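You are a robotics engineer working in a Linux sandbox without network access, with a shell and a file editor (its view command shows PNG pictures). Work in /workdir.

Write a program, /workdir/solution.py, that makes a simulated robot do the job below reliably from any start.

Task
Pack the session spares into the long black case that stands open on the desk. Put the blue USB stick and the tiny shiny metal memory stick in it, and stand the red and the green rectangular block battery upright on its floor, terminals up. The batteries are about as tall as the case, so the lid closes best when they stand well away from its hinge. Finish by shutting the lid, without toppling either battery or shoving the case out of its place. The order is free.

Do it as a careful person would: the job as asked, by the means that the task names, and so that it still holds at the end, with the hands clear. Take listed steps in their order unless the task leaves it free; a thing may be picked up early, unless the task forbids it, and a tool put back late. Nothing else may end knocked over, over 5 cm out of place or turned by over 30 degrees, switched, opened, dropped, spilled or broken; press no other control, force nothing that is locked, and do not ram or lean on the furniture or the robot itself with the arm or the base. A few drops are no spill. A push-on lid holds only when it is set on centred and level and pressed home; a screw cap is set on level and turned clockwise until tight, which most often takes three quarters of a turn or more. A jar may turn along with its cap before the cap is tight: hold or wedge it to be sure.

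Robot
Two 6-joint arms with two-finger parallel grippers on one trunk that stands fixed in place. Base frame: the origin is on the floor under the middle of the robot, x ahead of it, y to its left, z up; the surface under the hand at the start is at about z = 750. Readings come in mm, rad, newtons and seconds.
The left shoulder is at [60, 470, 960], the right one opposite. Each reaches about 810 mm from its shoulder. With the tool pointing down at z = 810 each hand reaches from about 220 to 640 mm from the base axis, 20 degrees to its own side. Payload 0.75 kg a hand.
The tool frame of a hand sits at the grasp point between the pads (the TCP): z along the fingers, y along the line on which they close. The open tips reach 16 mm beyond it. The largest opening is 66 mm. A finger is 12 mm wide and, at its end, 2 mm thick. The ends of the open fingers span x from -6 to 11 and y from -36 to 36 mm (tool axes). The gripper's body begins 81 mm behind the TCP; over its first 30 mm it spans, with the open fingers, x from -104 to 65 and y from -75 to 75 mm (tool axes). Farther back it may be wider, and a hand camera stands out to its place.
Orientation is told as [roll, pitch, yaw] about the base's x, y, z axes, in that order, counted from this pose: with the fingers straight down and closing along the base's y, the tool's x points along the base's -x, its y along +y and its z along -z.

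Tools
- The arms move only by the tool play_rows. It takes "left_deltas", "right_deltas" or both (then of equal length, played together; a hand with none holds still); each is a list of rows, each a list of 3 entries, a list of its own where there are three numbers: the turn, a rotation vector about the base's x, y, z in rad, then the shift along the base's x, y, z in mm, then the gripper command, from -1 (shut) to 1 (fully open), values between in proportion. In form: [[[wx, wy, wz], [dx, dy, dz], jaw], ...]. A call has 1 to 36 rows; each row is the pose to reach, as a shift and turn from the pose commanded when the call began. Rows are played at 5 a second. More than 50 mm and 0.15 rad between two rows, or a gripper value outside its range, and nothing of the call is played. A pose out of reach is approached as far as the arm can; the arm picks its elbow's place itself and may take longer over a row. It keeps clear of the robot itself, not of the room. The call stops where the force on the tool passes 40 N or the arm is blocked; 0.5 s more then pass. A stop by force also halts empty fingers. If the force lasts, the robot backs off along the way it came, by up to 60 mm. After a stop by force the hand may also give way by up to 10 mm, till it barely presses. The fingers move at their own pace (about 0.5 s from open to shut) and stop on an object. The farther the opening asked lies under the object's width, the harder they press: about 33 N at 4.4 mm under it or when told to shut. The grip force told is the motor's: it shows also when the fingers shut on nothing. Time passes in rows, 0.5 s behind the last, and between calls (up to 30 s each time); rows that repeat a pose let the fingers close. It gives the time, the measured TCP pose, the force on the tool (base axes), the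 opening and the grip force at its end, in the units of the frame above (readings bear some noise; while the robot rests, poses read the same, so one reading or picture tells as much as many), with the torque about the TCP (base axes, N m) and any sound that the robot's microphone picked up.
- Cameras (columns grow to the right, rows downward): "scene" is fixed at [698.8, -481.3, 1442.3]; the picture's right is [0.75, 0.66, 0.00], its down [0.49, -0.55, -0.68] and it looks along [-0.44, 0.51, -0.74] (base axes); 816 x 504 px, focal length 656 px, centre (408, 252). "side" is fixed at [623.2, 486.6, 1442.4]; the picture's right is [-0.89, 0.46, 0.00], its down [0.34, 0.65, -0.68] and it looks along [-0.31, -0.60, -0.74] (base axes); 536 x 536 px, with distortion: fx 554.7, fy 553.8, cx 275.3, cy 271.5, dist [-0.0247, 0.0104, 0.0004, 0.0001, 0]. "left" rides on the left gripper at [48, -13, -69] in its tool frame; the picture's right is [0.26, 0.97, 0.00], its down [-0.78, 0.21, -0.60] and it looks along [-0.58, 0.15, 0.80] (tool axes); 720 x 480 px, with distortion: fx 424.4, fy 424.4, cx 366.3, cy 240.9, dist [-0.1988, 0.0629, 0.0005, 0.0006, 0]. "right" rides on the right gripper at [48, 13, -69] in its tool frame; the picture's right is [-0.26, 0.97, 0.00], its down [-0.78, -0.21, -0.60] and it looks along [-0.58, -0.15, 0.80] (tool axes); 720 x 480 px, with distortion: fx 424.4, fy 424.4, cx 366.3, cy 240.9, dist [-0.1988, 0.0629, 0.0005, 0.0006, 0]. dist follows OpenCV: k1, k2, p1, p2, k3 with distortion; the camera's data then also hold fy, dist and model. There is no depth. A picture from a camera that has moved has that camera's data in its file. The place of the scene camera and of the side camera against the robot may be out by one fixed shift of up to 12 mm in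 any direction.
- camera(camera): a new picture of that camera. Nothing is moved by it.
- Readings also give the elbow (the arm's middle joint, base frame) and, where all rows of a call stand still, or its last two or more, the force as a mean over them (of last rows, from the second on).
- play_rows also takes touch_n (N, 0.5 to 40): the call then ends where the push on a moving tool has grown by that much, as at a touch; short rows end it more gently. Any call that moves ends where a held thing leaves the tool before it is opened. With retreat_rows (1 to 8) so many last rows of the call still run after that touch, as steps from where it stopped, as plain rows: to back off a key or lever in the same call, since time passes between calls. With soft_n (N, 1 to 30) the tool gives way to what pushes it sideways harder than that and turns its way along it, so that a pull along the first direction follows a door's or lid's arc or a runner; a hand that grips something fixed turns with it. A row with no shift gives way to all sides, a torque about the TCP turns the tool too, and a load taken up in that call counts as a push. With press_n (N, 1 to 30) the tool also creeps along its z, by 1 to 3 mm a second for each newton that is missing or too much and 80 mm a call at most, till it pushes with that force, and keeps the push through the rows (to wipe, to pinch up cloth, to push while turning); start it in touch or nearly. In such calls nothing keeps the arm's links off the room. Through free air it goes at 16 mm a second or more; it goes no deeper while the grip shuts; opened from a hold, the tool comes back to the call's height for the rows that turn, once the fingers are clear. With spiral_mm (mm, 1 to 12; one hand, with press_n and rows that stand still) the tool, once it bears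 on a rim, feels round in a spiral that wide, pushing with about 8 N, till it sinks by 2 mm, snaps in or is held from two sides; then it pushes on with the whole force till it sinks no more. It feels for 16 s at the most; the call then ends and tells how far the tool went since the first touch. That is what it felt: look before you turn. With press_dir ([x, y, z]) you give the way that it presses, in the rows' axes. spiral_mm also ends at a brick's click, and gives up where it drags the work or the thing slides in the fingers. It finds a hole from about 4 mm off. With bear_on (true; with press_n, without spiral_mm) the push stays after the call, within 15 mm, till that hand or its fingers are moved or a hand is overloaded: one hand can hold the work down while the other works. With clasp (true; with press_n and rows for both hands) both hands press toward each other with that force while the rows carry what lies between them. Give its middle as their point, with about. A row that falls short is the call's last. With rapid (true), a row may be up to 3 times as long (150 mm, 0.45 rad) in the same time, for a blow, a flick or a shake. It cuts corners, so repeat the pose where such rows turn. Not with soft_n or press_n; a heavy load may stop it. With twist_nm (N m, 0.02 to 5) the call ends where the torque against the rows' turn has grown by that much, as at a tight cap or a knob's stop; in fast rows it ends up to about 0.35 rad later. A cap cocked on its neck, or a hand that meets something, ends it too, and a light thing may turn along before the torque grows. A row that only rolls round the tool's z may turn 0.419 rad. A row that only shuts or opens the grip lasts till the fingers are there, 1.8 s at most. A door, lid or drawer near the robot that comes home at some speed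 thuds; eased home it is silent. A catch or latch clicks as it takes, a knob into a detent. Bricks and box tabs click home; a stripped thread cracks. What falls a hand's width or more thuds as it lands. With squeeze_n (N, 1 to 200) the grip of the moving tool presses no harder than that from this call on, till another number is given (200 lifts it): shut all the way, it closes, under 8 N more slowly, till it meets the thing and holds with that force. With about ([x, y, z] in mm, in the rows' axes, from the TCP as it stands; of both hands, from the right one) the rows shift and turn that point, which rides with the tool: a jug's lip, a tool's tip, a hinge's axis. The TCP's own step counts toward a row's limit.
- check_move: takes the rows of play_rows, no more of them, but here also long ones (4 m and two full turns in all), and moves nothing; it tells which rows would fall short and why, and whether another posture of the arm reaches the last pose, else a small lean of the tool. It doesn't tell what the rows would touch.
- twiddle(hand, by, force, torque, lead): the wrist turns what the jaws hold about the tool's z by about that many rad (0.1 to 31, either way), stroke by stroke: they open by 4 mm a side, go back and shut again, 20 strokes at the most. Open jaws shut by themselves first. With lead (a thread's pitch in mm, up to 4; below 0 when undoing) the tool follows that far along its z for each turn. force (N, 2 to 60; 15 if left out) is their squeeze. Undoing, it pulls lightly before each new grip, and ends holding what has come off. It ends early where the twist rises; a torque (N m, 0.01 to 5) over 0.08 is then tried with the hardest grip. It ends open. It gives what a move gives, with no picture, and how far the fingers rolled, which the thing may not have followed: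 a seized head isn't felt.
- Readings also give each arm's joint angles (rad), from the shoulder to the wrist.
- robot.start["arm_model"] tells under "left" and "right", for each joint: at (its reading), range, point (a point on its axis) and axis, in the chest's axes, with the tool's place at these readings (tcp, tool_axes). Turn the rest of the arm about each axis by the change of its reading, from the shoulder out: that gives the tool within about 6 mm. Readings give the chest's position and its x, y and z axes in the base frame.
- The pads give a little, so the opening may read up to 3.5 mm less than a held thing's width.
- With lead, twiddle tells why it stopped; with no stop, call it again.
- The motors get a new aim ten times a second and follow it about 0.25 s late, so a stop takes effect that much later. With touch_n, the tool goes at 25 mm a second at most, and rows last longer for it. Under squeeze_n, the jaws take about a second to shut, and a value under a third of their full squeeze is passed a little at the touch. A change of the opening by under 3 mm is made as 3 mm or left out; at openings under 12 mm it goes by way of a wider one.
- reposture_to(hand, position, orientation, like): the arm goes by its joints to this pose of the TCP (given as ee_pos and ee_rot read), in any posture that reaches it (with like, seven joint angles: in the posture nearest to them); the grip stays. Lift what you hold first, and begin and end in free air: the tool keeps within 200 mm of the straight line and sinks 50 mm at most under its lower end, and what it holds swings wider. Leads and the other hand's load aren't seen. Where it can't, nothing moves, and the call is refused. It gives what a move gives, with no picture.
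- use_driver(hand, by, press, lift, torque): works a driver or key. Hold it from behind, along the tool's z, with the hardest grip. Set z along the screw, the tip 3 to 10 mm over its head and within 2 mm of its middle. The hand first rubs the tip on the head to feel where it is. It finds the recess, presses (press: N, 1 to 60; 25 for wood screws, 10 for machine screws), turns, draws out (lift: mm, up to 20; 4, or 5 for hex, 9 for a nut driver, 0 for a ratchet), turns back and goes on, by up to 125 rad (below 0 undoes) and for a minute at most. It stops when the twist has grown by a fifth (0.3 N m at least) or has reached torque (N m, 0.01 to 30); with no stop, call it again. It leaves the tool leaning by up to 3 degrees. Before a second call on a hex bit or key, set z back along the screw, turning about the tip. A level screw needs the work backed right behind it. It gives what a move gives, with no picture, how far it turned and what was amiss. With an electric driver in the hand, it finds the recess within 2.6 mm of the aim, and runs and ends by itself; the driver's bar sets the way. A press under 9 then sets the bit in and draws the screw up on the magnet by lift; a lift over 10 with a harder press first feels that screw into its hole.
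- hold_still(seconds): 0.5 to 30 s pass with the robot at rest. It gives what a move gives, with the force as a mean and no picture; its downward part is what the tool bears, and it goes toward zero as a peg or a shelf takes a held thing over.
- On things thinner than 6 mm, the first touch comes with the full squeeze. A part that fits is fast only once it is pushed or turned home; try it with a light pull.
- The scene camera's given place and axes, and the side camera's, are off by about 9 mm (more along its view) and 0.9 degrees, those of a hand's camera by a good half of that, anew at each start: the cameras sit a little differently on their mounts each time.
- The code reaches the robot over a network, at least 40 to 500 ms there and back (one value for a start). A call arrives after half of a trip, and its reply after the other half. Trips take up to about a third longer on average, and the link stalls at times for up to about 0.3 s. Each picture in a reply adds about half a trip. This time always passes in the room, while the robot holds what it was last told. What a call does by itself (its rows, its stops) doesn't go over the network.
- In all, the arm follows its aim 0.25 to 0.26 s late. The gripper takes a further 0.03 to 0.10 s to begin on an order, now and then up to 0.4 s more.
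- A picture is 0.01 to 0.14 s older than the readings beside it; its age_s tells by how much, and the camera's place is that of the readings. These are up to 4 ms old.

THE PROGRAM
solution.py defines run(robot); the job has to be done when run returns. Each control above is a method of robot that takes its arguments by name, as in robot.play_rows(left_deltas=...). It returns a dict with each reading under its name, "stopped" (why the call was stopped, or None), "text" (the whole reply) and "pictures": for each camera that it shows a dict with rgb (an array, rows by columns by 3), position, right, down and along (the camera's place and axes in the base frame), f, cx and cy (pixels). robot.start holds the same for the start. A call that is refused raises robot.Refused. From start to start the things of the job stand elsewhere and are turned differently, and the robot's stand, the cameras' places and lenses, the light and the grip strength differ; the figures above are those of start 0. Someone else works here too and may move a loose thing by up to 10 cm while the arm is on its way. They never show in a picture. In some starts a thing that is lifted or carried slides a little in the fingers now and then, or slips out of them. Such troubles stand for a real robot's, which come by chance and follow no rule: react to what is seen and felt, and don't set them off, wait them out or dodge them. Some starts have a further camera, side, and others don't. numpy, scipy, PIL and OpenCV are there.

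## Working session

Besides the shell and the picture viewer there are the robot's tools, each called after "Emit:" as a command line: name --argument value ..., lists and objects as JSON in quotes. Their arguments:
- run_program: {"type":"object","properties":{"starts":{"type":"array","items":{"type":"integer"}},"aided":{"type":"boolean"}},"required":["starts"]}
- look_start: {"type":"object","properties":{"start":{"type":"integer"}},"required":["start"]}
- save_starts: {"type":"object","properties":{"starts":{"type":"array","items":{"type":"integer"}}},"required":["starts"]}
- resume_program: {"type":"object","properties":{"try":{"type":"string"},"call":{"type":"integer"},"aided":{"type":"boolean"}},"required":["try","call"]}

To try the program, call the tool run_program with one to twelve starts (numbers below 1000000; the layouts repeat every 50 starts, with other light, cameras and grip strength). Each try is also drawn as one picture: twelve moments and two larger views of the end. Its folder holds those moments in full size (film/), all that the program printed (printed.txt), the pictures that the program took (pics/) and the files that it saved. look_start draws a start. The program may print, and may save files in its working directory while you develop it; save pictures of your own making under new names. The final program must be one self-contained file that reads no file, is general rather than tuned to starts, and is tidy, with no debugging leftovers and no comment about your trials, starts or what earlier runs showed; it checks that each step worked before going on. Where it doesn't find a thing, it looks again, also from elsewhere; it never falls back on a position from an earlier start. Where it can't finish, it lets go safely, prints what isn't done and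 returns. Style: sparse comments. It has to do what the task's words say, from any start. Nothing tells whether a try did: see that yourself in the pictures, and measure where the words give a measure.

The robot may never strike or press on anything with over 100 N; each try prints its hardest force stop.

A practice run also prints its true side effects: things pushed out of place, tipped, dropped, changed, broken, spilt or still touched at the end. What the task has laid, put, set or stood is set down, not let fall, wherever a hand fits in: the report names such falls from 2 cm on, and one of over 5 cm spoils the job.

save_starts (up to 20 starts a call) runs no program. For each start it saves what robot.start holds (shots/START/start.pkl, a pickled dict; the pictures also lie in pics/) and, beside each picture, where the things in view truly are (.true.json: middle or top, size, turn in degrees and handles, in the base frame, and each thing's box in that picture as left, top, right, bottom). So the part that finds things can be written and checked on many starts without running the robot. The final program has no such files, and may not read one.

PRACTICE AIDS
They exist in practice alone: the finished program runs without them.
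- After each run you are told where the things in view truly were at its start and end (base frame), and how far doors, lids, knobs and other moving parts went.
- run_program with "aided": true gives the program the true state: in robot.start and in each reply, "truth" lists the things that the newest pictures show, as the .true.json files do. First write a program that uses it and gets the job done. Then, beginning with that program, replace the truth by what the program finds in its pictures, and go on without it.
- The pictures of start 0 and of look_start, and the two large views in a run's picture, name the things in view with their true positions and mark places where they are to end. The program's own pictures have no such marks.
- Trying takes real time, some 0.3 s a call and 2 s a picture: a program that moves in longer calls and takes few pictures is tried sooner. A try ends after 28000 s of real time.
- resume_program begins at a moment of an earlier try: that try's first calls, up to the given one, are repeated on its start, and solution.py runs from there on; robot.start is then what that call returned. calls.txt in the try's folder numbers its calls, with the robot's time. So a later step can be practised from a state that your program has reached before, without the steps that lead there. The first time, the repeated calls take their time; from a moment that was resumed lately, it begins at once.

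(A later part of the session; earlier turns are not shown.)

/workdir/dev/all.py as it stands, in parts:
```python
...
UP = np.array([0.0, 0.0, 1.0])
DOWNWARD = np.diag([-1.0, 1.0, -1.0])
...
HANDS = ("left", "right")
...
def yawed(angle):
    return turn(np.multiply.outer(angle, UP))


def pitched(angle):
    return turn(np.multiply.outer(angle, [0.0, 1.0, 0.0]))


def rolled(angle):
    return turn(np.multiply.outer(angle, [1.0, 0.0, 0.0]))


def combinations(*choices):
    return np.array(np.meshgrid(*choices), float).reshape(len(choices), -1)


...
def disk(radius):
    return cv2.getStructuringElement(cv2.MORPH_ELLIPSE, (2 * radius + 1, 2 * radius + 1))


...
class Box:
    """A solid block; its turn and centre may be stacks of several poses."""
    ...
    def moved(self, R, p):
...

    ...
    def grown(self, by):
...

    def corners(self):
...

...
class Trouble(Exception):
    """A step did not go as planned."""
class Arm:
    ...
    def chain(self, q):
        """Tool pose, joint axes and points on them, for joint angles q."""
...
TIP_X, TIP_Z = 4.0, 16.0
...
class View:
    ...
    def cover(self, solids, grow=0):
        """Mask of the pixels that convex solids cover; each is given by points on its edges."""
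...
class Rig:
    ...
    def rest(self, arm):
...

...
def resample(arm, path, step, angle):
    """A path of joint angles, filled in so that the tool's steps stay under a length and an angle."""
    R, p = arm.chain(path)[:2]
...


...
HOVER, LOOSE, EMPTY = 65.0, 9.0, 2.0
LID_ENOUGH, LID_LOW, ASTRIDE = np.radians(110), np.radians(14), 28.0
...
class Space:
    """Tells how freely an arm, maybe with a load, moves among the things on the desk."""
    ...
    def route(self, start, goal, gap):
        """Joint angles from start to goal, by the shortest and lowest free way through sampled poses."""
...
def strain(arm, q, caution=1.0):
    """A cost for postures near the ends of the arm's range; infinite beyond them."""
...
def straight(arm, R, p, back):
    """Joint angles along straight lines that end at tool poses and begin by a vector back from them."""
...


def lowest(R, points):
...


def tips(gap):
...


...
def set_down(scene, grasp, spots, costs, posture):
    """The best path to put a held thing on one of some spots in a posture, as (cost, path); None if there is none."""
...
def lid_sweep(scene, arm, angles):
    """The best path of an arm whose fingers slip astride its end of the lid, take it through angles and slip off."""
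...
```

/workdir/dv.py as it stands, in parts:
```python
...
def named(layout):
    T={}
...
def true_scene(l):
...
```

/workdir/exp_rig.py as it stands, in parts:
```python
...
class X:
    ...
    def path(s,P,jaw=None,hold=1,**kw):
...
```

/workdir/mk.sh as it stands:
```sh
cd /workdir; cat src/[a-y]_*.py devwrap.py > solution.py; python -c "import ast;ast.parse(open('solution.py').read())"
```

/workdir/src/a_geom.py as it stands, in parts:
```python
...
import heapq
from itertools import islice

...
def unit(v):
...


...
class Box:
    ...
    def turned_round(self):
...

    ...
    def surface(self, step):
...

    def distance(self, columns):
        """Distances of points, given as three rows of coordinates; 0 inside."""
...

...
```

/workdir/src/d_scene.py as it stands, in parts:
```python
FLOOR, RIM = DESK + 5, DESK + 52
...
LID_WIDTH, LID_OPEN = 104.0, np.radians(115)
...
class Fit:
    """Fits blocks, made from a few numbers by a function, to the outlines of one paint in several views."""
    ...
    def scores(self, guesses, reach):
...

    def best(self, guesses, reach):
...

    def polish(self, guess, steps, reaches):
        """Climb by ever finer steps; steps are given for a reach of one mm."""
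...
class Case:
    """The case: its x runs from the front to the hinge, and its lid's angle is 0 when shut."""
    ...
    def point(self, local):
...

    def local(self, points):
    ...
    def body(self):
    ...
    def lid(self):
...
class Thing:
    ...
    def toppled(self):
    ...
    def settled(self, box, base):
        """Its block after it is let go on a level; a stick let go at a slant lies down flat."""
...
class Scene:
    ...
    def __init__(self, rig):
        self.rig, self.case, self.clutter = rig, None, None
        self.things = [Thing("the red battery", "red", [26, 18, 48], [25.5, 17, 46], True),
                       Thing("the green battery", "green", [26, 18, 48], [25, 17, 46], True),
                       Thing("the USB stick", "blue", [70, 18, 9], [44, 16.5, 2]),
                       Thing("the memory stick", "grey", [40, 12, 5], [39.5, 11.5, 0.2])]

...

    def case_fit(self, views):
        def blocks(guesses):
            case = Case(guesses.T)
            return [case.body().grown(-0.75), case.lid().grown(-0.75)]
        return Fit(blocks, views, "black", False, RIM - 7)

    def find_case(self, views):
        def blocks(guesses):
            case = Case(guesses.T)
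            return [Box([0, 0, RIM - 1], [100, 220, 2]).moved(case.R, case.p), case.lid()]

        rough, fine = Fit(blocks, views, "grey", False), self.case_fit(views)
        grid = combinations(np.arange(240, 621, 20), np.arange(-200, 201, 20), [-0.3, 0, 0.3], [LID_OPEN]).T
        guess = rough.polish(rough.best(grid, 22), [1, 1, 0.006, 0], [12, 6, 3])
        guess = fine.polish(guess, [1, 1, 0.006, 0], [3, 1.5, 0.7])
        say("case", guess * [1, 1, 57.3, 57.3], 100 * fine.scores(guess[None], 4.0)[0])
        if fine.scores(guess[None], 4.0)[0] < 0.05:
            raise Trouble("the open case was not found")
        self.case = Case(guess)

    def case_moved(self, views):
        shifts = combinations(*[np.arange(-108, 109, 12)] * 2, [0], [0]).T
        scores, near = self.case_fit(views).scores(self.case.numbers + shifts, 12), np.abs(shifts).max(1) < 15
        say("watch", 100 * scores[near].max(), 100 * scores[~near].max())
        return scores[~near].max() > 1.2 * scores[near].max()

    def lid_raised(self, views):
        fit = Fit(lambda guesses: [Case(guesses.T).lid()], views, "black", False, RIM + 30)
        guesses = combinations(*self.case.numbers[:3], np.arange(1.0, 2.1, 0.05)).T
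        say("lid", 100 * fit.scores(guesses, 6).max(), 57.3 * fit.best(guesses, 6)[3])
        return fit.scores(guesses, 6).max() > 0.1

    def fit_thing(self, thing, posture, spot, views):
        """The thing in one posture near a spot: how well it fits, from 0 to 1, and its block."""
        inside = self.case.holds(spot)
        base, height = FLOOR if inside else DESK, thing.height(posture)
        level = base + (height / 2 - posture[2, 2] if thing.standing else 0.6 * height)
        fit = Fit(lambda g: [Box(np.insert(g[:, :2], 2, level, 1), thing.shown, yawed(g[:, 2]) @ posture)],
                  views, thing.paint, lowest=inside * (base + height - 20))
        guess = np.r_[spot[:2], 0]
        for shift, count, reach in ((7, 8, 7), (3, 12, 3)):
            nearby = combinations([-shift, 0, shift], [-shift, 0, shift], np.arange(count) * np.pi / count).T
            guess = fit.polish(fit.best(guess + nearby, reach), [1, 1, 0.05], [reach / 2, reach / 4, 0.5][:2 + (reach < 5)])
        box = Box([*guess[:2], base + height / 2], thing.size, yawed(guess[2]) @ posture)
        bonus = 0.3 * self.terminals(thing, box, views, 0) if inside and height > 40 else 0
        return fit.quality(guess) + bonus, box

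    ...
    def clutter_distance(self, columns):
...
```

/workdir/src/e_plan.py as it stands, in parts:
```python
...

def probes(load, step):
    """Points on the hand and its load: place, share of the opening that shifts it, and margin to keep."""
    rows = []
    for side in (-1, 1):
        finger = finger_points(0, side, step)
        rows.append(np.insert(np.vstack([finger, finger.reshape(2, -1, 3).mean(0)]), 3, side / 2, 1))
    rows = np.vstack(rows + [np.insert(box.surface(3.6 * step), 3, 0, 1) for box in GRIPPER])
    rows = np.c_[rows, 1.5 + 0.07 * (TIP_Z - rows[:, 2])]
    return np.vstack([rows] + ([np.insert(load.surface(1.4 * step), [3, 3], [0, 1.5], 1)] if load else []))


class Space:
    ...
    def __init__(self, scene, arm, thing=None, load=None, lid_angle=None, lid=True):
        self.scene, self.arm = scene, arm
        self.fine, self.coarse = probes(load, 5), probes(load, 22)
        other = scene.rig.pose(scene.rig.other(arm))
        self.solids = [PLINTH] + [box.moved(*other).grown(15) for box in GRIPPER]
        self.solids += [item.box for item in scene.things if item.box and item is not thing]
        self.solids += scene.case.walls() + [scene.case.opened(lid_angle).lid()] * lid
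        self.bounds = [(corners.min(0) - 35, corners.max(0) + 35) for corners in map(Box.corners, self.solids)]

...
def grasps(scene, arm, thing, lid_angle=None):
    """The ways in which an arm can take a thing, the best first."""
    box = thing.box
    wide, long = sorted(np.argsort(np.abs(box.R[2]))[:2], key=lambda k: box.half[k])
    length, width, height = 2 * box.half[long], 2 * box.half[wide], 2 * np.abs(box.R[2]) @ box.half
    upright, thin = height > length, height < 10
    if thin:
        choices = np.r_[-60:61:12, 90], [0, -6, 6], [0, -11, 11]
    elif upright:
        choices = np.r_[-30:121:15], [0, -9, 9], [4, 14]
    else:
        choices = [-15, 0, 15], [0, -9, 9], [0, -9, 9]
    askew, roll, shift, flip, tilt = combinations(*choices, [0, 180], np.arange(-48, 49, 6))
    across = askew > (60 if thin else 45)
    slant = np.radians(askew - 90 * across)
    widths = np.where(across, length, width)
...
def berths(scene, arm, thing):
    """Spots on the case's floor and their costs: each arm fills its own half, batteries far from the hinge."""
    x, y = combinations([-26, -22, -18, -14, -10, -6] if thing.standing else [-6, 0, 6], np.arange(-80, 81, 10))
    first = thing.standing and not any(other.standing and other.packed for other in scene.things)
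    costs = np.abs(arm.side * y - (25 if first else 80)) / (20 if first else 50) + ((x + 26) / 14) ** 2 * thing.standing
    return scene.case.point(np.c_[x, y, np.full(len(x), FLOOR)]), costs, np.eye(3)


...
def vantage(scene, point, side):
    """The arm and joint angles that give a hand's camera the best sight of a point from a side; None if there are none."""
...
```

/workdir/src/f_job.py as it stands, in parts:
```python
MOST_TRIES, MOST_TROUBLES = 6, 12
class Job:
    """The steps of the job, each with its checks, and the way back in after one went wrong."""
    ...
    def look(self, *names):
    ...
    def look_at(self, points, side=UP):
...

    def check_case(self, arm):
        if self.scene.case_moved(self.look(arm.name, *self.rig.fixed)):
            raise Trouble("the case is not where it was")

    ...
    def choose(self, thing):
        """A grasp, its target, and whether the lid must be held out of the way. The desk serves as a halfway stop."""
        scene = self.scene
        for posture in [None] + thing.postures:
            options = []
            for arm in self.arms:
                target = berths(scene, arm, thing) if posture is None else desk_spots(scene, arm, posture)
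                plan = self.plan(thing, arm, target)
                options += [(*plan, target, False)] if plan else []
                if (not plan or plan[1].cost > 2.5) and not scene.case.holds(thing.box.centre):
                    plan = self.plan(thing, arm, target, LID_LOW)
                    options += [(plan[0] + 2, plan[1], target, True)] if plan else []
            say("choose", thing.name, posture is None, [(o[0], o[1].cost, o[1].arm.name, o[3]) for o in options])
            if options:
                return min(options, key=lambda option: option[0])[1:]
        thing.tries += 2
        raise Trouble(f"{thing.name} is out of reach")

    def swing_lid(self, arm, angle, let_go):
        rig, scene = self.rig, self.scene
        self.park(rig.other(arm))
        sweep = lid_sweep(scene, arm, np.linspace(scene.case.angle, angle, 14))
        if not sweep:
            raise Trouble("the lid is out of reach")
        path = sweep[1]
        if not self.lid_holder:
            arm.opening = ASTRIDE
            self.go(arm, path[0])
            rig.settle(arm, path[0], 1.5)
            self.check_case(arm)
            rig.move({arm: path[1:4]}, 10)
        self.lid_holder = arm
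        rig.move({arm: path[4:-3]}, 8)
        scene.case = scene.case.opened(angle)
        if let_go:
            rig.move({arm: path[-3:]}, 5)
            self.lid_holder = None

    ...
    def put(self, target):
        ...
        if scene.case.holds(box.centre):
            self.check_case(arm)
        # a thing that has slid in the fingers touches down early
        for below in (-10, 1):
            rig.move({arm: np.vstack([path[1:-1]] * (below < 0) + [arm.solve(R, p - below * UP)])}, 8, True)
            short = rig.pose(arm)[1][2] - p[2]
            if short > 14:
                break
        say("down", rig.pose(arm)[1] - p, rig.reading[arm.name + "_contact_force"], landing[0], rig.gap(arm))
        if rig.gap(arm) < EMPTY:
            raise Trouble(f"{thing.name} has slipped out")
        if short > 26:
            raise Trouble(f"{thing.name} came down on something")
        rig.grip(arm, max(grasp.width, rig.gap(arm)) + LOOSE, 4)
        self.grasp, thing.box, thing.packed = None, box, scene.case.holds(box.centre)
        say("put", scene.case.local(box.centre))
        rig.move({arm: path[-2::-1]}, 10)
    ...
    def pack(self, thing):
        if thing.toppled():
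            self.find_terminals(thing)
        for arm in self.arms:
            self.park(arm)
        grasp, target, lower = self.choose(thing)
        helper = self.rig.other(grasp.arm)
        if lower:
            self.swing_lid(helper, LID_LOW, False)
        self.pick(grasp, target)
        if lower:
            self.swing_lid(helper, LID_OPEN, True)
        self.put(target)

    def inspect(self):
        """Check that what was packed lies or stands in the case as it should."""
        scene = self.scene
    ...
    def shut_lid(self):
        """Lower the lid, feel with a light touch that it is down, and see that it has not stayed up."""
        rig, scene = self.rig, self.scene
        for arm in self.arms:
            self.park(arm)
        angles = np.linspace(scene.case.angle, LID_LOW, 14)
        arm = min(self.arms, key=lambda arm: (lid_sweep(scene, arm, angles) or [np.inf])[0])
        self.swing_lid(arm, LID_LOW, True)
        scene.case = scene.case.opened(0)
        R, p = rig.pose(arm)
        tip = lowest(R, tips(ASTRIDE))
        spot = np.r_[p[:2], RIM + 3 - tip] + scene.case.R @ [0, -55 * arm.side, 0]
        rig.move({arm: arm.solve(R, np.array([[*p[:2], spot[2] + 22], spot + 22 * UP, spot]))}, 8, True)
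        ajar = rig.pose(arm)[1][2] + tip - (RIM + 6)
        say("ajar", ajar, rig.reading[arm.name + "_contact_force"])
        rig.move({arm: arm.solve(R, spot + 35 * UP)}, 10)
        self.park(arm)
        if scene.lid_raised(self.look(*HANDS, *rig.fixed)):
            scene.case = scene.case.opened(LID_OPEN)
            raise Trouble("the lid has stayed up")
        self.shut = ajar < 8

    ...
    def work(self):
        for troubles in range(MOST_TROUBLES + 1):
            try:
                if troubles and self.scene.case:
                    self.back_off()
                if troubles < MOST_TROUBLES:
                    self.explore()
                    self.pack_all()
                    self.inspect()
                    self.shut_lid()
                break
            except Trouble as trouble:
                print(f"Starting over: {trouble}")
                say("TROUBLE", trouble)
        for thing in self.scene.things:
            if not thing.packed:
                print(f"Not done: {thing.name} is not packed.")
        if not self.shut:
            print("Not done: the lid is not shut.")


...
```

```bash
cd /workdir && python - <<'E'
import re
s=open('src/d_scene.py').read()
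a=s.index('    def case_fit(self, views):'); b=s.index('    def fit_thing(self')
s=s[:a]+'''    def find_case(self, views):
        def tops(guesses):
            case = Case(guesses.T)
            return [Box([0, 0, RIM - 1], [100, 220, 2]).moved(case.R, case.p), case.lid()]

        def blocks(guesses):
            case = Case(guesses.T)
            return [case.body().grown(-0.75), case.lid().grown(-0.75)]

        rough, fine = Fit(tops, views, "grey", False), Fit(blocks, views, "black", False, RIM - 7)
        grid = combinations(np.arange(240, 621, 20), np.arange(-200, 201, 20), [-0.3, 0, 0.3], [LID_OPEN]).T
        guess = rough.polish(rough.best(grid, 22), [1, 1, 0.006, 0], [12, 6, 3])
        guess = fine.polish(guess, [1, 1, 0.006, 0], [3, 1.5, 0.7])
        say("case", guess * [1, 1, 57.3, 57.3], 100 * fine.scores(guess[None], 4.0)[0])
        if fine.scores(guess[None], 4.0)[0] < 0.05:
            raise Trouble("the open case was not found")
        self.case = Case(guess)
        self.case_pixels = {view.name: view.cover([self.case.body().corners()]) & (view.paints["black"] > 128)
                            for view in views if not view.arm}

    def case_moved(self, views):
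        """Whether the fixed cameras now see the desk where they saw the case."""
        bared = total = 0
        for view in views:
            if view.name in self.case_pixels:
                watched = cv2.erode(np.uint8(self.case_pixels[view.name]), disk(3)) * view.clear > 0
                bared += (np.max(list(view.paints.values()), axis=0)[watched] < 100).sum()
                total += watched.sum()
        say("watch", 100 * bared / (total + 500), total)
        return bared > 0.025 * (total + 500)

    def shows_top(self, thing, view):
        """Whether a view shows a standing battery's paint at its top."""
        top = view.cover([thing.box.moved(np.eye(3), -3 * UP).corners()[1::2]], 2) & (view.clear > 0)
        say("top", view.name, top.sum(), (view.paints[thing.paint][top] > 128).sum())
        return (view.paints[thing.paint][top] > 128).sum() > 0.2 * top.sum() + 10

'''+s[b:]
s=s.replace("self.rig, self.case, self.clutter = rig, None, None","self.rig, self.case, self.case_pixels, self.clutter = rig, None, {}, None")
open('src/d_scene.py','w').write(s)
s=open('src/f_job.py').read()
s=s.replace('''    def check_case(self, arm):
        if self.scene.case_moved(self.look(arm.name, *self.rig.fixed)):''','''    def check_case(self):
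        if self.scene.case_moved(self.look(*self.rig.fixed)):''').replace("self.check_case(arm)","self.check_case()")
s=s.replace('''        if scene.lid_raised(self.look(*HANDS, *rig.fixed)):
''','''        views = self.look(*HANDS, *rig.fixed)
        if any([scene.shows_top(thing, view) for thing in scene.things if thing.packed and thing.standing for view in views]):
''')
s=s.replace('''                if troubles < MOST_TROUBLES:
''','''                if troubles < MOST_TROUBLES and not (self.scene.case and self.scene.case.angle == 0):
''')
open('src/f_job.py','w').write(s)
E
cat > t7.py <<'E'
exec(open('dv.py').read())
np.set_printoptions(precision=1,suppress=True,linewidth=200,sign=' ')
def say(*a): pass
for l in (range(int(sys.argv[1]),int(sys.argv[2])) if len(sys.argv)>2 else map(int,sys.argv[1].split(','))):
    sc=true_scene(l); o='%2d'%l; t0=time.time()
    job=object.__new__(Job); job.scene=sc; job.rig=sc.rig; job.arms=list(sc.rig.arms.values())
    for th in sorted(sc.things,key=lambda t:(t.standing,min(np.linalg.norm(t.box.centre-a.shoulder) for a in job.arms))):
        try: g,target,lid=job.choose(th)
        except Trouble: o+='| NONE %s              '%th.name; continue
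        arm=g.arm; c,q=set_down(sc,g,*target); R,p=arm.chain(g.path[-1])[:2]; R2,p2=arm.chain(q[-1])[:2]
        la=LID_LOW if lid else None
        b=g.load.moved(R2,p2)
        try: n1=len(Space(sc,arm,lid_angle=la).route(sc.rig.rest(arm),g.path[0],g.opening)); n2=len(Space(sc,arm,th,g.load).route(g.path[0],q[0],g.width))
        except Trouble: n1=n2=0
        o+='|%s%s%.1f+%.1f t%2.0f/%2.0f h%2.0f %3.0f,%3.0f r%d%d'%(arm.name[0],'L' if lid else ' ',g.cost,c,np.degrees(np.arccos(-R[2,2])),np.degrees(np.arccos(-R2[2,2])),(p+R@[4,0,16])[2]-750,*sc.case.local(b.centre)[:2],n1,n2)
        th.box=th.settled(b,755); th.packed=True
    sw=[lid_sweep(sc,a,np.linspace(LID_OPEN,LID_LOW,14)) for a in job.arms]
    print(o,['%.1f'%s[0] if s else None for s in sw],'%.0fs'%(time.time()-t0),flush=True)
E
(python t7.py 0 20 > dev/a.txt 2>&1 & python t7.py 20 40 > dev/b.txt 2>&1; wait); cat dev/a.txt dev/b.txt
```

```text
 0|r 0.1+1.0 t 6/ 6 h 0  -0,-60 r11|r 1.6+2.1 t13/ 7 h 4  -0,-40 r12|l 1.8+1.0 t12/12 h28 -22, 30 r12|l 0.4+2.6 t 0/ 0 h18 -10, 80 r12 ['1.3', '1.3'] 8s
 1|r 0.1+2.1 t 0/15 h 2  -0,-60 r12|r 1.0+3.6 t12/27 h 1   6,-30 r12|l 0.5+2.9 t12/12 h18 -14, 30 r11|lL2.3+1.5 t24/24 h29 -18, 70 r13 ['1.5', '1.5'] 15s
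 2|r 0.1+1.0 t 6/ 6 h 2  -0,-50 r12|rL4.4+2.6 t36/22 h 4   6,-10 r14|l 1.3+2.3 t18/18 h28 -18, 30 r12|l 3.6+4.2 t36/36 h30  -6, 70 r12 ['1.4', '1.3'] 11s
 3|r 0.2+1.0 t12/12 h 1   6,-50 r12|r 1.3+2.5 t13/ 7 h 4  -0,-60 r12|l 0.2+1.9 t 0/ 0 h18 -18, 30 r11|l 2.3+2.4 t18/18 h29  -6, 80 r12 ['1.3', '1.3'] 9s
 4|r 1.2+0.7 t 8/ 8 h 4  -0,-50 r12|r 0.4+1.7 t12/12 h 1   6,-10 r12|l 0.3+0.9 t 0/ 0 h18 -18, 30 r11|lL1.3+1.3 t12/12 h28 -26, 70 r12 ['1.3', '1.3'] 11s
 5|r 0.2+0.7 t 6/ 6 h 2  -0,-50 r12|r 0.2+1.8 t12/12 h 1   6,-10 r13|l 0.2+1.2 t 0/ 0 h18 -18, 30 r11|l 1.6+1.4 t12/12 h28 -26, 70 r12 ['1.3', '1.3'] 8s
 6|r 0.1+0.8 t 6/ 6 h 1  -0,-50 r12|r 0.1+2.2 t 6/ 9 h 2  -0,-20 r12|l 2.0+1.3 t12/12 h18 -22, 30 r12|lL3.5+2.0 t20/20 h29 -22, 80 r13 ['1.3', '1.3'] 12s
 7|r 0.3+0.7 t 6/ 6 h 2  -0,-50 r11|r 0.3+1.9 t12/12 h 1   6,-10 r12|l 0.2+1.1 t 6/ 6 h18 -22, 30 r11|lL2.0+2.4 t18/18 h28  -6, 80 r13 ['1.3', '1.3'] 9s
 8|r 0.2+0.7 t 6/ 6 h 0  -0,-50 r11|r 0.2+2.2 t 6/ 9 h 2  -0,-20 r11|l 0.9+0.9 t 0/ 0 h18 -18, 30 r12|lL2.3+2.5 t18/18 h28  -6, 80 r00 ['1.3', '1.3'] 9s
 9|r 0.1+0.8 t 6/ 6 h 1  -0,-50 r12|r 0.6+2.4 t24/ 9 h 4  -0,-20 r12|l 0.2+1.2 t 0/ 0 h18 -18, 30 r11|l 1.7+1.3 t18/18 h28 -22, 70 r12 ['1.3', '1.3'] 6s
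10|r 1.8+1.3 t24/ 9 h 4  -0,-60 r12|r 0.3+1.9 t12/12 h 1   6,-20 r11|l 0.5+5.3 t18/18 h18 -10, 60 r12|l 2.1+4.1 t24/24 h29 -10, 80 r12 ['1.6', '1.3'] 10s
11|r 1.3+2.2 t30/15 h 3   6,-40 r12|r 0.2+2.8 t12/ 3 h 3  -0,-60 r12|l 2.2+1.0 t12/12 h28 -22, 30 r12|lL3.4+2.1 t24/24 h29 -10, 80 r12 ['1.3', '1.3'] 9s
12|r 0.4+1.0 t 6/ 6 h 2  -0,-50 r11|r 2.5+3.1 t30/15 h 3   6,-10 r13|l 0.5+5.4 t18/18 h18 -10, 60 r11|l 0.5+0.0 t18/18 h18  50,230 r11 ['1.6', '1.3'] 12s
13|r 0.1+1.1 t 6/ 6 h 2  -0,-50 r11|rL2.8+3.3 t30/15 h 2   6,-20 r13|l 0.4+1.6 t12/12 h18 -14, 30 r11|l 1.1+1.2 t 6/ 6 h28 -26, 70 r11 ['1.3', '1.3'] 9s
14|r 0.1+0.8 t 6/ 6 h 2  -0,-50 r12|r 1.6+2.1 t24/ 9 h 2   6,-20 r13|l 0.3+0.9 t 0/ 0 h18 -18, 30 r11|l 2.3+2.5 t30/30 h29 -18, 70 r13 ['1.3', '1.3'] 11s
15|r 0.2+1.0 t 6/ 6 h 1  -0,-50 r12|r 0.2+2.1 t 6/ 9 h 2  -0,-20 r12|l 0.3+0.9 t 0/ 0 h18 -18, 30 r11|l 0.3+2.5 t 0/ 0 h18 -10, 80 r11 ['1.3', '1.3'] 7s
16|r 0.2+0.7 t 6/ 6 h 2  -0,-50 r11|r 0.9+2.6 t30/15 h 3   6,-10 r12|l 0.2+1.1 t 0/ 0 h18 -18, 30 r11|l 1.1+1.1 t 6/ 6 h28 -26, 70 r11 ['1.3', '1.3'] 8s
17|r 0.6+1.1 t 6/ 6 h 2  -0,-50 r12|r 0.9+3.2 t12/12 h 1   6,-10 r13|l 0.4+1.6 t12/12 h18 -14, 30 r11|lL1.9+2.4 t18/18 h28  -6, 80 r12 ['1.3', '1.3'] 13s
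18|r 0.8+2.3 t30/15 h 2   6,-60 r12|rL2.5+2.2 t36/22 h 6   0,-40 r13|l 0.5+2.9 t12/12 h18 -14, 30 r11|l 1.4+1.8 t24/24 h29 -18, 70 r12 ['1.5', '1.5'] 16s
19|r 0.2+1.1 t 6/ 6 h 2  -0,-50 r11|r 1.1+2.1 t13/13 h 2   6,-10 r13|l 0.4+1.6 t12/12 h18 -14, 30 r11|l 2.4+2.4 t18/18 h28  -6, 80 r12 ['1.3', '1.3'] 10s
20|r 0.8+2.2 t30/15 h 4  -0,-60 r12|r 0.8+3.7 t30/15 h 2   6,-30 r12|l 1.3+1.7 t18/18 h29 -18, 30 r12|l 1.2+1.7 t12/12 h28 -26, 70 r12 ['1.5', '1.5'] 12s
21|r 0.1+0.9 t 6/ 6 h 2  -0,-50 r12|r 0.2+2.2 t 6/ 9 h 1  -0,-10 r13|l 0.5+3.4 t12/12 h18 -14, 40 r11|l 2.5+2.1 t24/24 h29 -10, 80 r12 ['1.4', '1.3'] 11s
22|r 0.2+1.0 t 6/ 6 h 2  -0,-50 r12|r 1.8+4.7 t36/ 6 h 3  -6, -0 r13|l 0.3+3.5 t12/12 h18 -14, 40 r11|l 1.9+2.5 t18/18 h29  -6, 80 r12 ['1.4', '1.3'] 7s
23|r 0.1+1.1 t 6/ 6 h 2  -0,-50 r12| NONE the memory stick              |l 1.5+4.1 t18/18 h28 -14, 60 r11|l 1.0+0.0 t18/18 h18  50,230 r11 ['1.6', '1.3'] 6s
24|r 0.1+1.1 t 6/ 6 h 1  -0,-60 r11|r 1.1+1.8 t 8/ 8 h 4  -0,-20 r12|l 0.2+1.8 t 6/ 6 h18 -14, 30 r11|l 2.0+1.7 t24/24 h29 -18, 70 r12 ['1.3', '1.3'] 10s
25|r 0.8+1.7 t30/15 h 3   6,-60 r12|r 0.2+2.4 t 6/ 9 h 2  -0,-30 r12|l 0.4+1.6 t12/12 h18 -14, 30 r11|lL3.5+2.1 t30/30 h29 -14, 70 r00 ['1.3', '1.3'] 13s
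26|r 2.1+1.1 t12/ 3 h 3  -0,-60 r12|r 0.2+1.6 t 6/ 6 h 1  -0,-20 r12|l 0.5+3.5 t12/12 h18 -14, 40 r11|l 0.2+3.6 t 6/ 6 h18 -10, 80 r11 ['1.4', '1.3'] 9s
27|r 0.2+0.9 t 6/ 6 h 2  -0,-50 r13|rL1.4+2.4 t24/ 9 h 2   6,-20 r14|l 0.2+3.7 t12/12 h18 -14, 40 r11|l 2.4+2.0 t24/24 h29 -10, 80 r12 ['1.4', '1.3'] 10s
28|r 0.1+0.8 t 6/ 6 h 1  -0,-50 r12|r 0.3+2.0 t 6/ 9 h 2  -0,-20 r12|l 0.2+1.0 t 0/ 0 h18 -18, 30 r11|l 1.1+1.2 t 0/ 0 h28 -26, 70 r11 ['1.3', '1.3'] 7s
29|r 0.2+1.0 t12/12 h 1   6,-50 r12|r 1.7+2.0 t31/16 h 6  -0,-70 r13|l 0.3+1.8 t12/12 h18 -14, 30 r12|lL1.8+1.3 t18/18 h28 -22, 70 r12 ['1.3', '1.3'] 11s
30|r 0.1+1.1 t 6/ 6 h 2  -0,-50 r12|r 2.5+3.7 t30/15 h 2   6, -0 r12|l 0.5+5.4 t18/18 h18 -10, 60 r12|l 2.9+4.1 t24/24 h29 -10, 80 r12 ['1.6', '1.3'] 19s
31|r 0.3+1.1 t18/ 3 h 2  -6,-60 r12|r 2.4+2.2 t24/ 9 h 4  -0,-30 r13|l 0.2+0.9 t 0/ 0 h18 -18, 20 r11|l 1.8+0.6 t 6/ 6 h28 -22, 70 r14 ['1.3', '1.2'] 4s
32|r 0.1+2.1 t 0/15 h 2  -0,-60 r12|r 1.3+3.9 t36/21 h 3   6,-30 r13|l 0.6+2.8 t12/12 h18 -14, 30 r11|l 0.4+3.7 t 6/ 6 h18 -10, 80 r11 ['1.5', '1.5'] 12s
33|r 0.1+2.3 t 0/15 h 2  -0,-60 r12|r 0.4+4.0 t 0/15 h-0   6,-30 r12|l 0.3+2.8 t12/12 h18 -14, 30 r11|l 2.2+2.8 t24/24 h29  -6, 80 r12 ['1.5', '1.5'] 12s
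34|r 0.1+1.1 t 6/ 6 h 2  -0,-50 r12|r 0.7+2.6 t 0/15 h-0   6,-20 r13|l 1.3+1.0 t18/18 h29 -18, 30 r12|l 1.3+1.3 t18/18 h28 -22, 70 r12 ['1.3', '1.3'] 8s
35|r 0.3+2.0 t12/12 h 1   6,-50 r12|r 0.2+3.5 t12/18 h 3  -6,-60 r12|l 1.3+1.8 t18/18 h29 -18, 30 r12|l 2.7+3.3 t30/30 h29  -6, 70 r12 ['1.5', '1.5'] 16s
36|r 0.2+0.7 t 6/ 6 h 0  -0,-50 r12|r 0.7+2.1 t 6/ 9 h 2  -0,-20 r13|l 0.7+1.2 t12/12 h18 -22, 30 r12|lL1.5+1.5 t18/18 h29 -26, 70 r12 ['1.3', '1.3'] 9s
37|r 0.1+1.2 t 6/ 6 h 2  -0,-50 r12|r 0.1+3.0 t 0/15 h-0   6,-10 r12|l 0.4+1.6 t12/12 h18 -14, 30 r11|l 1.3+1.2 t 6/ 6 h28 -22, 70 r12 ['1.3', '1.3'] 10s
38|r 0.2+2.0 t 0/15 h 2  -0,-60 r12|r 2.3+4.3 t36/21 h 3   6,-30 r12|l 0.3+2.8 t12/12 h18 -14, 30 r11|l 2.9+3.3 t30/30 h29  -6, 70 r12 ['1.5', '1.5'] 15s
39|r 0.1+1.2 t 6/ 6 h 2  -0,-50 r12|r 1.3+2.1 t13/13 h 2   6,-10 r12|l 0.5+1.7 t 0/ 0 h18 -18, 30 r12|l 1.6+1.5 t12/12 h28 -26, 70 r12 ['1.3', '1.3'] 9s
```

```bash
cd /workdir && cat > t14.py <<'E'
exec(open('dv.py').read())
l=int(sys.argv[1]); sc=true_scene(l); th=sc.things[3]; arm=sc.rig.arms['right']; print(th.box.centre,np.degrees(np.arctan2(th.box.R[1,0],th.box.R[0,0])),sc.case.p,arm.lengths)
box=th.box
askew,roll,shift,flip,tilt=combinations(np.r_[-60:61:12,78,90,102],[0,-6,6,-12,12],[0,-11,11],[0,180],np.arange(-60,61,6))
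across=askew>60; slant=np.radians(askew-90*across); widths=np.where(across,40,12)
openings=widths/np.cos(slant)+12*np.abs(np.tan(slant))+16
heading=np.arctan2(box.R[1,0],box.R[0,0])+np.radians(flip+askew)
R=yawed(heading)@rolled(np.radians(roll))@pitched(np.radians(tilt))@DOWNWARD
spots=box.centre+np.outer(shift,box.R[:,0]); p=spots-R@[TIP_X,0,TIP_Z-5/3]; p[:,2]=750.5-lowest(R,tips(22))
q=straight(arm,R,p,-HOVER*R[...,2]); st=strain(arm,q).max(1); ok=np.where(np.isfinite(st)&(openings<=66))[0]
for lid in (14,5):
    room=Space(sc,arm,th,None,np.radians(lid)).room(q[ok,-1],openings[ok],True)
    for k in np.argsort(-room)[:8]:
        i=ok[k]; print(lid,'room %.1f'%room[k],askew[i],roll[i],shift[i],flip[i],tilt[i],'open %.0f strain %.1f'%(openings[i],st[i]))
E
python t14.py 23; python - <<'E'
exec(open('/workdir/dv.py').read())
for l in range(40):
    T=named(l); c=np.array(T['microphone case']['centre'][:2]); print(l,c,*[(np.array(t['centre'][:2])-c).round() for t in T['bats']+[T['usb stick'],T['memory stick']]])
E
```

```text
[ 573. -109.  752.] -138.0 [480. -50.   0.] [305.88 300.02 199.71]
14 room -1.0 -24.0 12.0 -11.0 180.0 -12.0 open 34 strain 2.8
14 room -1.5 -36.0 -12.0 0.0 0.0 6.0 open 40 strain 2.4
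14 room -3.0 -24.0 12.0 0.0 180.0 -12.0 open 34 strain 1.9
14 room -4.0 -36.0 12.0 -11.0 180.0 -12.0 open 40 strain 2.3
14 room -4.6 -24.0 12.0 11.0 180.0 -6.0 open 34 strain 2.8
14 room -4.8 -48.0 -12.0 11.0 0.0 0.0 open 47 strain 2.6
14 room -4.9 0.0 12.0 -11.0 180.0 -18.0 open 28 strain 2.5
14 room -5.0 -36.0 6.0 0.0 180.0 -12.0 open 40 strain 2.2
5 room 3.4 -36.0 -12.0 0.0 0.0 6.0 open 40 strain 2.4
5 room 0.9 -24.0 12.0 -11.0 180.0 -12.0 open 34 strain 2.8
5 room 0.2 -36.0 -6.0 -11.0 0.0 12.0 open 40 strain 2.6
5 room 0.1 -24.0 -12.0 -11.0 0.0 12.0 open 34 strain 2.2
5 room -0.3 -36.0 12.0 -11.0 180.0 -12.0 open 40 strain 2.3
5 room -1.9 -36.0 -12.0 -11.0 0.0 12.0 open 40 strain 1.8
5 room -2.7 -24.0 12.0 0.0 180.0 -12.0 open 34 strain 1.9
5 room -3.7 -36.0 -12.0 0.0 0.0 12.0 open 40 strain 1.1
0 [430.   0.] [ 25. 146.] [103. 240.] [  82. -162.] [ -18. -280.]
1 [480.   0.] [-66. 247.] [135. 158.] [ -37. -202.] [ 107. -253.]
2 [430. -50.] [ 33. 169.] [160. 140.] [ -27. -319.] [ 95. -64.]
3 [430.   0.] [-58. 228.] [135. 188.] [  43. -170.] [  30. -312.]
4 [380.   0.] [  6. 167.] [ 92. 136.] [  24. -160.] [  78. -223.]
5 [380.   0.] [-38. 163.] [ 55. 150.] [  30. -332.] [ 119. -284.]
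6 [380.   0.] [ 37. 145.] [171.  89.] [  72. -206.] [  36. -329.]
7 [380.   0.] [-62. 142.] [144.  94.] [ -56. -273.] [  51. -213.]
8 [380.   0.] [ 51. 197.] [147.  93.] [ -23. -188.] [  11. -259.]
9 [380.   0.] [-17. 219.] [162. 179.] [  70. -164.] [  23. -251.]
10 [480. -50.] [-25. 176.] [117. 233.] [ -49. -149.] [ -12. -209.]
11 [430.   0.] [ 32. 145.] [155.  99.] [ 144. -227.] [ -22. -135.]
12 [480. -50.] [-17. 229.] [ 42. 195.] [ -53. -287.] [ 117. -153.]
13 [430.   0.] [-10. 219.] [ 80. 239.] [ -45. -244.] [103. -59.]
14 [380.   0.] [-65. 158.] [ 88. 144.] [ -52. -167.] [ 175. -306.]
15 [380.   0.] [-15. 228.] [ 77. 209.] [  19. -157.] [  83. -271.]
16 [380.   0.] [ -4. 171.] [ 74. 221.] [  -6. -219.] [ 106. -132.]
17 [430.   0.] [-43. 170.] [ 96. 135.] [  18. -189.] [ 127. -167.]
18 [480.   0.] [-66. 223.] [ 51. 183.] [ 119. -126.] [ 100. -188.]
19 [430.   0.] [-22. 206.] [127. 164.] [ -53. -220.] [ 164. -279.]
20 [480.   0.] [  6. 158.] [ 66. 230.] [ -31. -156.] [ 105. -313.]
21 [430. -50.] [ 14. 219.] [146. 175.] [ -13. -283.] [ 138. -239.]
22 [430. -50.] [-54. 133.] [ 19. 245.] [ -22. -213.] [ 124. -112.]
23 [480. -50.] [  2. 223.] [ 27. 179.] [ -12. -305.] [ 93. -59.]
24 [430.   0.] [-51. 212.] [ 99. 162.] [ 113. -199.] [ -54. -227.]
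25 [430.   0.] [-19. 192.] [156. 113.] [ 115. -266.] [ -39. -145.]
26 [430. -50.] [-62. 233.] [ 38. 249.] [ -42. -141.] [  95. -313.]
27 [430. -50.] [-25. 222.] [133. 146.] [  95. -257.] [  84. -102.]
28 [380.   0.] [-45. 244.] [ 36. 175.] [  66. -205.] [  31. -270.]
29 [430.   0.] [ 27. 177.] [137. 132.] [ 134. -133.] [  21. -291.]
30 [480. -50.] [-59. 159.] [ 34. 135.] [ -10. -242.] [  84. -135.]
31 [280.  50.] [ -1. 154.] [169. 169.] [ 100. -132.] [  54. -269.]
32 [480.   0.] [-61. 152.] [ 70. 241.] [  46. -270.] [ 144. -172.]
33 [480.   0.] [  2. 182.] [104. 180.] [  26. -340.] [  74. -256.]
34 [430.   0.] [ 32. 181.] [143. 191.] [   1. -256.] [  55. -229.]
35 [480.   0.] [ 16. 160.] [ 86. 149.] [  16. -198.] [  39. -327.]
36 [380.   0.] [ 41. 157.] [122. 100.] [ 125. -171.] [  96. -258.]
37 [430.   0.] [-47. 212.] [103. 222.] [  28. -278.] [  91. -255.]
38 [480.   0.] [ 27. 238.] [ 71. 140.] [   7. -222.] [ 122. -123.]
39 [430.   0.] [ 36. 160.] [ 58. 217.] [  70. -316.] [  26. -157.]
```

```bash
cd /workdir && python - <<'E'
s=open('src/e_plan.py').read()
s=s.replace("def probes(load, step):","def probes(load, step, caution):").replace("1.5 + 0.07 * (TIP_Z - rows[:, 2])","1.5 + 0.07 * caution * (TIP_Z - rows[:, 2])")
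s=s.replace("probes(load, 5), probes(load, 22)","probes(load, 5, scene.caution), probes(load, 22, scene.caution)")
s=s.replace("choices = np.r_[-60:61:12, 90], [0, -6, 6], [0, -11, 11]","choices = np.r_[-60:61:12, 90], np.r_[-12:13:6], [0, -11, 11]")
s=s.replace("""    costs = np.abs(arm.side * y - (25 if first else 80)) / (20 if first else 50) + ((x + 26) / 14) ** 2 * thing.standing""",
"""    costs = ((arm.side * y - 25) / 14) ** 2 if first else np.abs(arm.side * y - 80) / 50
    costs += ((x + 26) / 12) ** 2 * thing.standing""")
open('src/e_plan.py','w').write(s)
s=open('src/d_scene.py').read()
s=s.replace("""rig, None, {}, None
""","""rig, None, {}, None
        self.caution = 1.0
""")
open('src/d_scene.py','w').write(s)
s=open('src/f_job.py').read()
s=s.replace("""        for posture in [None] + thing.postures:
            options = []
""","""        for posture, scene.caution in product([None] + thing.postures, (1.0, 0.4)):
            options = []
""").replace('say("choose", thing.name, posture is None,','say("choose", thing.name, posture is None, scene.caution,')
s=s.replace("""        self.put(target)

    def inspect""","""        self.put(target)
        self.scene.caution = 1.0

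    def inspect""")
open('src/f_job.py','w').write(s)
s=open('src/a_geom.py').read()
s=s.replace("import islice","import islice, product")
open('src/a_geom.py','w').write(s)
E
cat > ks.py <<'E'
"""kinematic dry run of the job on truth layouts: ks.py mode layouts"""
exec(open('dv.py').read())
import copy,traceback
np.set_printoptions(precision=0,suppress=True,linewidth=200,sign=' ')
mode=sys.argv[1]; V=len(sys.argv)>3
def say(*a):
    if V: print('   ',*a)
class FakeRig(Rig):
    def __init__(s,real):
        s.arms=real.arms; s.fixed=[]; s.q={a.name:s.rest(a) for a in s.arms.values()}; s.g={n:66 for n in HANDS}; s.reading={n+'_contact_force':0 for n in HANDS}; s.rows=0; s.job=None
        for a in s.arms.values(): a.opening=66
    def joints(s,arm): return s.q[arm.name]
    def gap(s,arm): return s.g[arm.name]
    def move(s,paths,step=25,touching=False):
        for a,p in paths.items():
            p=np.atleast_2d(p); assert np.isfinite(p).all(),'nan path'
            s.rows+=len(resample(a,np.vstack([s.q[a.name],p]),step,.11))+3; s.q[a.name]=p[-1]
            if a.opening: s.g[a.name]=a.opening
    def settle(s,*a): pass
    def grip(s,arm,o,rows=3): arm.opening=o; s.g[arm.name]=o or s.width
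class Dry(Job):
    def __init__(s,sc):
        s.rig=sc.rig=FakeRig(sc.rig); s.scene=sc; s.arms=list(s.rig.arms.values()); s.grasp=s.lid_holder=None; s.shut=False; s.o=''
    def look(s,*n): return []
    def explore(s):
        s.rig.move({a:s.rig.rest(a) for a in s.arms})
    def check_case(s): pass
    def confirm(s,th,*a): return th.box
    def find_terminals(s,th):
        for box in (th.box,th.box.turned_round()):
            if not vantage(s.scene,box.centre+box.R[:,2]*box.half[2],unit(box.R[:,2]+UP)): s.o+='(blind)'
    def inspect(s): s.look_at(s.scene.case.point([[-10,y,FLOOR+5] for y in (45,-45)]))
    def pick(s,g,t):
        s.rig.width=g.width; _p=s.plan
        def plan(*a):
            r=_p(*a)
            if r: s.rig.width=r[1].width
            return r
        s.plan=plan
        try: Job.pick(s,g,t)
        finally: del s.plan
        g=s.grasp; R,p=g.arm.chain(g.path[-1])[:2]
        s.o+='|%s%s%s%s%.1f t%2.0f h%2.0f'%(g.thing.name[4],g.arm.name[0],'L' if s.lid_holder else ' ','!' if s.scene.caution<1 else ' ',g.cost,np.degrees(np.arccos(-R[2,2])),(p+R@[4,0,16])[2]-750)
    def put(s,t):
        th=s.grasp.thing; Job.put(s,t); s.o+=' %3.0f,%3.0f%s'%(*s.scene.case.local(th.box.centre)[:2],'~' if th.toppled() else '')
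def free_spot(sc,th,rng,near,rad):
    for _ in range(999):
        a=rng.uniform(0,6.3); c=near+rad*np.sqrt(rng.uniform(.1,1))*np.array([np.cos(a),np.sin(a),0]); b=Box(c,th.size,th.box.R)
        P=np.float32(b.surface(5).T); loc=sc.case.local(c)
        if -66<loc[0]<180 and min(x.distance(P).min() for x in [sc.case.body()]+[t.box for t in sc.things if t is not th])>15 and sc.clutter_distance(P).min()>15: return b
a=sys.argv[2]
for l in (range(*map(int,a.split(':'))) if ':' in a else map(int,a.split(','))):
    sc=true_scene(l); t0=time.time(); rng=np.random.default_rng(l); o=''
    if mode=='moved':
        for th in sc.things: th.box=free_spot(sc,th,rng,th.box.centre,100)
    if mode in('lying','lyingin','stickin'):
        for th,c in zip(sc.things[2:],([0,-55,759.5],[6,-10,757.5])): th.box=Box(sc.case.point(c),th.size,yawed(np.pi/2)); th.packed=True
        for th in sc.things[:1]:
            R=yawed(rng.uniform(0,6.3))@th.postures[1]; c=th.box.centre*[1,1,0]+[0,0,759]
            if mode=='lyingin': c=sc.case.point([rng.uniform(-15,15),rng.uniform(40,70),764])
            th.box=Box(c,th.size,R)
    if mode!='plain': o=' '.join('%.0f,%.0f'%tuple(sc.case.local(t.box.centre)[:2]) for t in sc.things if not t.packed)
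    job=Dry(sc)
    def print(*a,**k):
        job.o+=' <'+str(a[0]).replace('Starting over: ','')[:45]+'>'
        if V: sys.stdout.write(' '.join(map(str,a))+'\n')
    if V: say=lambda *a:sys.stdout.write('   '+' '.join(map(str,a))+'\n')
    try: job.work()
    except Exception: job.o+=traceback.format_exc()
    sys.stdout.write('%2d %s %s %.0fs %.0fs\n'%(l,o,job.o,job.rig.rows/5,time.time()-t0)); sys.stdout.flush()
E
export OMP_NUM_THREADS=1; (python ks.py plain 0:20 > dev/a.txt 2>&1 & python ks.py plain 20:40 > dev/b.txt 2>&1; wait); cat dev/a.txt dev/b.txt
```

```text
 0  |mr  0.0 t 6 h 0  -0,-60|Ur  1.4 t13 h 4  -0,-40|rl  1.7 t12 h28 -22, 30|gl  0.2 t 0 h18 -10, 80 144s 15s
 1  |Ur  0.0 t 0 h 2  -0,-60|mr  0.9 t12 h 1   6,-30|rl  0.2 t12 h18 -18, 30|glL 2.2 t24 h29 -22, 70 173s 27s
 2  |Ur  0.0 t 6 h 2  -0,-50|mrL 4.5 t12 h 3   6,-10|rl  1.2 t18 h28 -22, 30|gl  3.5 t36 h30  -6, 70 176s 20s
 3  |mr  0.1 t12 h 1   6,-50|Ur  0.8 t13 h 4  -0,-60|rl  0.1 t 0 h18 -18, 30|gl  2.2 t18 h29  -6, 80 148s 18s
 4  |Ur  0.9 t 8 h 4  -0,-50|mr  0.1 t12 h 1   6,-10|rl  0.1 t 0 h18 -18, 30|glL 1.2 t 0 h28 -26, 70 178s 19s
 5  |Ur  0.0 t 6 h 2  -0,-50|mr  0.1 t12 h 1   6,-10|rl  0.1 t 0 h18 -18, 30|gl  1.5 t12 h28 -26, 70 147s 15s
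 6  |mr  0.0 t 6 h 1  -0,-50|Ur  0.0 t 6 h 2  -0,-20|rl  1.9 t12 h18 -22, 30|glL 3.3 t20 h29 -22, 80 180s 24s
 7  |Ur  0.1 t 6 h 2  -0,-50|mr  0.2 t12 h 1   6,-10|rl  0.1 t 6 h18 -22, 30|glL 1.9 t18 h28  -6, 80 176s 17s
 8  |mr  0.0 t 6 h 0  -0,-50|Ur  0.1 t 6 h 2  -0,-20|rl  0.7 t 0 h18 -18, 30|glL 2.1 t18 h28  -6, 80 178s 17s
 9  |mr  0.0 t 6 h 1  -0,-50|Ur  0.3 t24 h 4  -0,-20|rl  0.1 t 0 h18 -18, 30|gl  1.6 t18 h28 -22, 70 151s 12s
10  |Ur  1.6 t24 h 4  -0,-60|mr  0.1 t12 h 1   6,-20|rl  0.2 t18 h18 -10, 40|gl  2.0 t24 h29 -14, 80 143s 19s
11  |mr  1.0 t30 h 3   6,-40|Ur  0.1 t12 h 3  -0,-60|rl  2.1 t12 h28 -22, 30|glL 3.6 t26 h29 -22, 80 185s 18s
12  |Ur  0.1 t 6 h 2  -0,-50|mr  2.1 t30 h 3   6,-10|rl  0.3 t18 h18 -10, 40|gl  1.2 t18 h28 -10, 80 152s 18s
13  |Ur  0.0 t 6 h 2  -0,-50|mrL 2.5 t30 h 2   6,-20|rl  0.2 t12 h18 -14, 30|gl  1.0 t 6 h28 -26, 70 177s 19s
14  |Ur  0.0 t 6 h 2  -0,-50|mr  1.4 t24 h 2   6,-20|rl  0.1 t 0 h18 -18, 30|gl  2.2 t30 h29 -18, 70 146s 17s
15  |mr  0.0 t 6 h 1  -0,-50|Ur  0.1 t 6 h 2  -0,-20|rl  0.1 t 0 h18 -18, 30|gl  1.0 t 0 h28 -26, 70 151s 14s
16  |Ur  0.0 t 6 h 2  -0,-50|mr  0.6 t30 h 3   6,-10|rl  0.1 t 6 h18 -22, 30|gl  1.0 t 6 h28 -26, 70 149s 16s
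17  |Ur  0.5 t 6 h 2  -0,-50|mr  0.5 t12 h 1   6,-10|rl  0.3 t12 h18 -14, 30|glL 1.8 t12 h28 -10, 80 181s 22s
18  |mr  0.5 t30 h 2   6,-60|UrL 2.6 t27 h 7  -0,-30|rl  0.2 t12 h18 -18, 30|gl  1.3 t24 h29 -22, 70 186s 29s
19  |Ur  0.0 t 6 h 2  -0,-50|mr  0.9 t13 h 2   6,-10|rl  0.2 t12 h18 -14, 30|gl  2.2 t18 h28  -6, 80 141s 19s
20  |Ur  0.6 t30 h 4  -0,-60|mr  0.9 t13 h 2   6,-20|rl  1.2 t18 h29 -22, 30|gl  1.1 t12 h28 -26, 70 151s 24s
21  |Ur  0.0 t 6 h 2  -0,-50|mr  0.0 t 6 h 1  -0,-10|rl  0.2 t18 h18 -14, 30|gl  2.4 t24 h29 -18, 70 145s 19s
22  |Ur  0.0 t 6 h 2  -0,-50|mr  1.5 t36 h 3  -6, -0|gl  0.2 t12 h18 -18, 40|rl  1.8 t18 h29  -6, 80 149s 11s
23  |Ur  0.0 t 6 h 2  -0,-50|mrL!6.4 t13 h 3  -0,-10|rl  1.4 t15 h18 -14, 30|gl  1.0 t12 h18 -10, 80 176s 10s
24  |mr  0.0 t 6 h 1  -0,-60|Ur  0.8 t 8 h 4  -0,-20|rl  0.1 t 0 h18 -18, 30|gl  1.9 t24 h29 -22, 70 144s 17s
25  |mr  0.6 t30 h 3   6,-60|Ur  0.0 t 6 h 2  -0,-30|rl  0.1 t 0 h18 -18, 30|glL 3.3 t30 h29 -18, 70 183s 22s
26  |Ur  1.8 t 6 h 2  -0,-60|mr  0.0 t 6 h 1  -0,-20|rl  0.2 t18 h18 -14, 30|gl  0.1 t 6 h18 -10, 80 143s 16s
27  |Ur  0.0 t 6 h 2  -0,-50|mrL 1.1 t24 h 2   6,-20|rl  0.2 t18 h19 -14, 30|gl  2.3 t24 h29 -18, 70 179s 19s
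28  |mr  0.0 t 6 h 1  -0,-50|Ur  0.1 t 6 h 2  -0,-20|rl  0.1 t 0 h18 -18, 30|gl  1.0 t 0 h28 -26, 70 144s 15s
29  |mr  0.1 t12 h 1   6,-50|Ur  1.4 t31 h 6  -0,-70|rl  0.1 t 0 h18 -18, 30|glL 1.7 t18 h28 -22, 70 184s 20s
30  |Ur  0.0 t 6 h 2  -0,-50|mr  2.2 t30 h 2   6, -0|rl  0.2 t18 h18 -10, 40|gl  2.8 t24 h29 -14, 80 146s 25s
31  |mr  0.2 t18 h 2  -6,-60|Ur  1.9 t27 h 7   6,-40|rl  0.1 t 0 h18 -18, 20|gl  1.5 t 6 h28 -22, 70 143s 11s
32  |Ur  0.0 t 0 h 2  -0,-60|mr  1.1 t36 h 3   6,-30|rl  1.2 t18 h28 -22, 30|gl  1.1 t12 h28 -26, 70 141s 25s
33  |Ur  0.0 t 0 h 2  -0,-60|mr  0.3 t 0 h-0   6,-30|rl  1.3 t18 h28 -22, 30|gl  2.1 t24 h29 -14, 80 144s 24s
34  |Ur  0.0 t 6 h 2  -0,-50|mr  0.6 t 0 h-0   6,-20|rl  1.2 t18 h29 -18, 30|gl  1.2 t18 h28 -22, 70 144s 14s
35  |mr  0.2 t12 h 1   6,-50|Ur  0.1 t12 h 3  -6,-60|rl  1.2 t18 h29 -22, 30|gl  2.6 t30 h29  -6, 70 144s 27s
36  |mr  0.0 t 6 h 0  -0,-50|Ur  0.5 t 6 h 2  -0,-20|rl  0.6 t12 h18 -22, 30|glL 1.6 t12 h28 -26, 70 176s 18s
37  |Ur  0.0 t 6 h 2  -0,-50|mr  0.0 t 0 h-0   6,-10|rl  0.1 t 0 h18 -18, 30|gl  1.1 t 6 h28 -22, 70 149s 19s
38  |Ur  0.0 t 0 h 2  -0,-60|mr  2.0 t36 h 3   6,-30|rl  1.1 t12 h28 -22, 30|gl  2.7 t30 h29  -6, 70 151s 27s
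39  |Ur  0.0 t 6 h 2  -0,-50|mr  1.0 t13 h 2   6,-10|gl  0.2 t 0 h18 -18, 30|rl  1.5 t12 h28 -26, 70 149s 18s
```

```bash
cd /workdir && sh mk.sh
```

```text
(no output)
```

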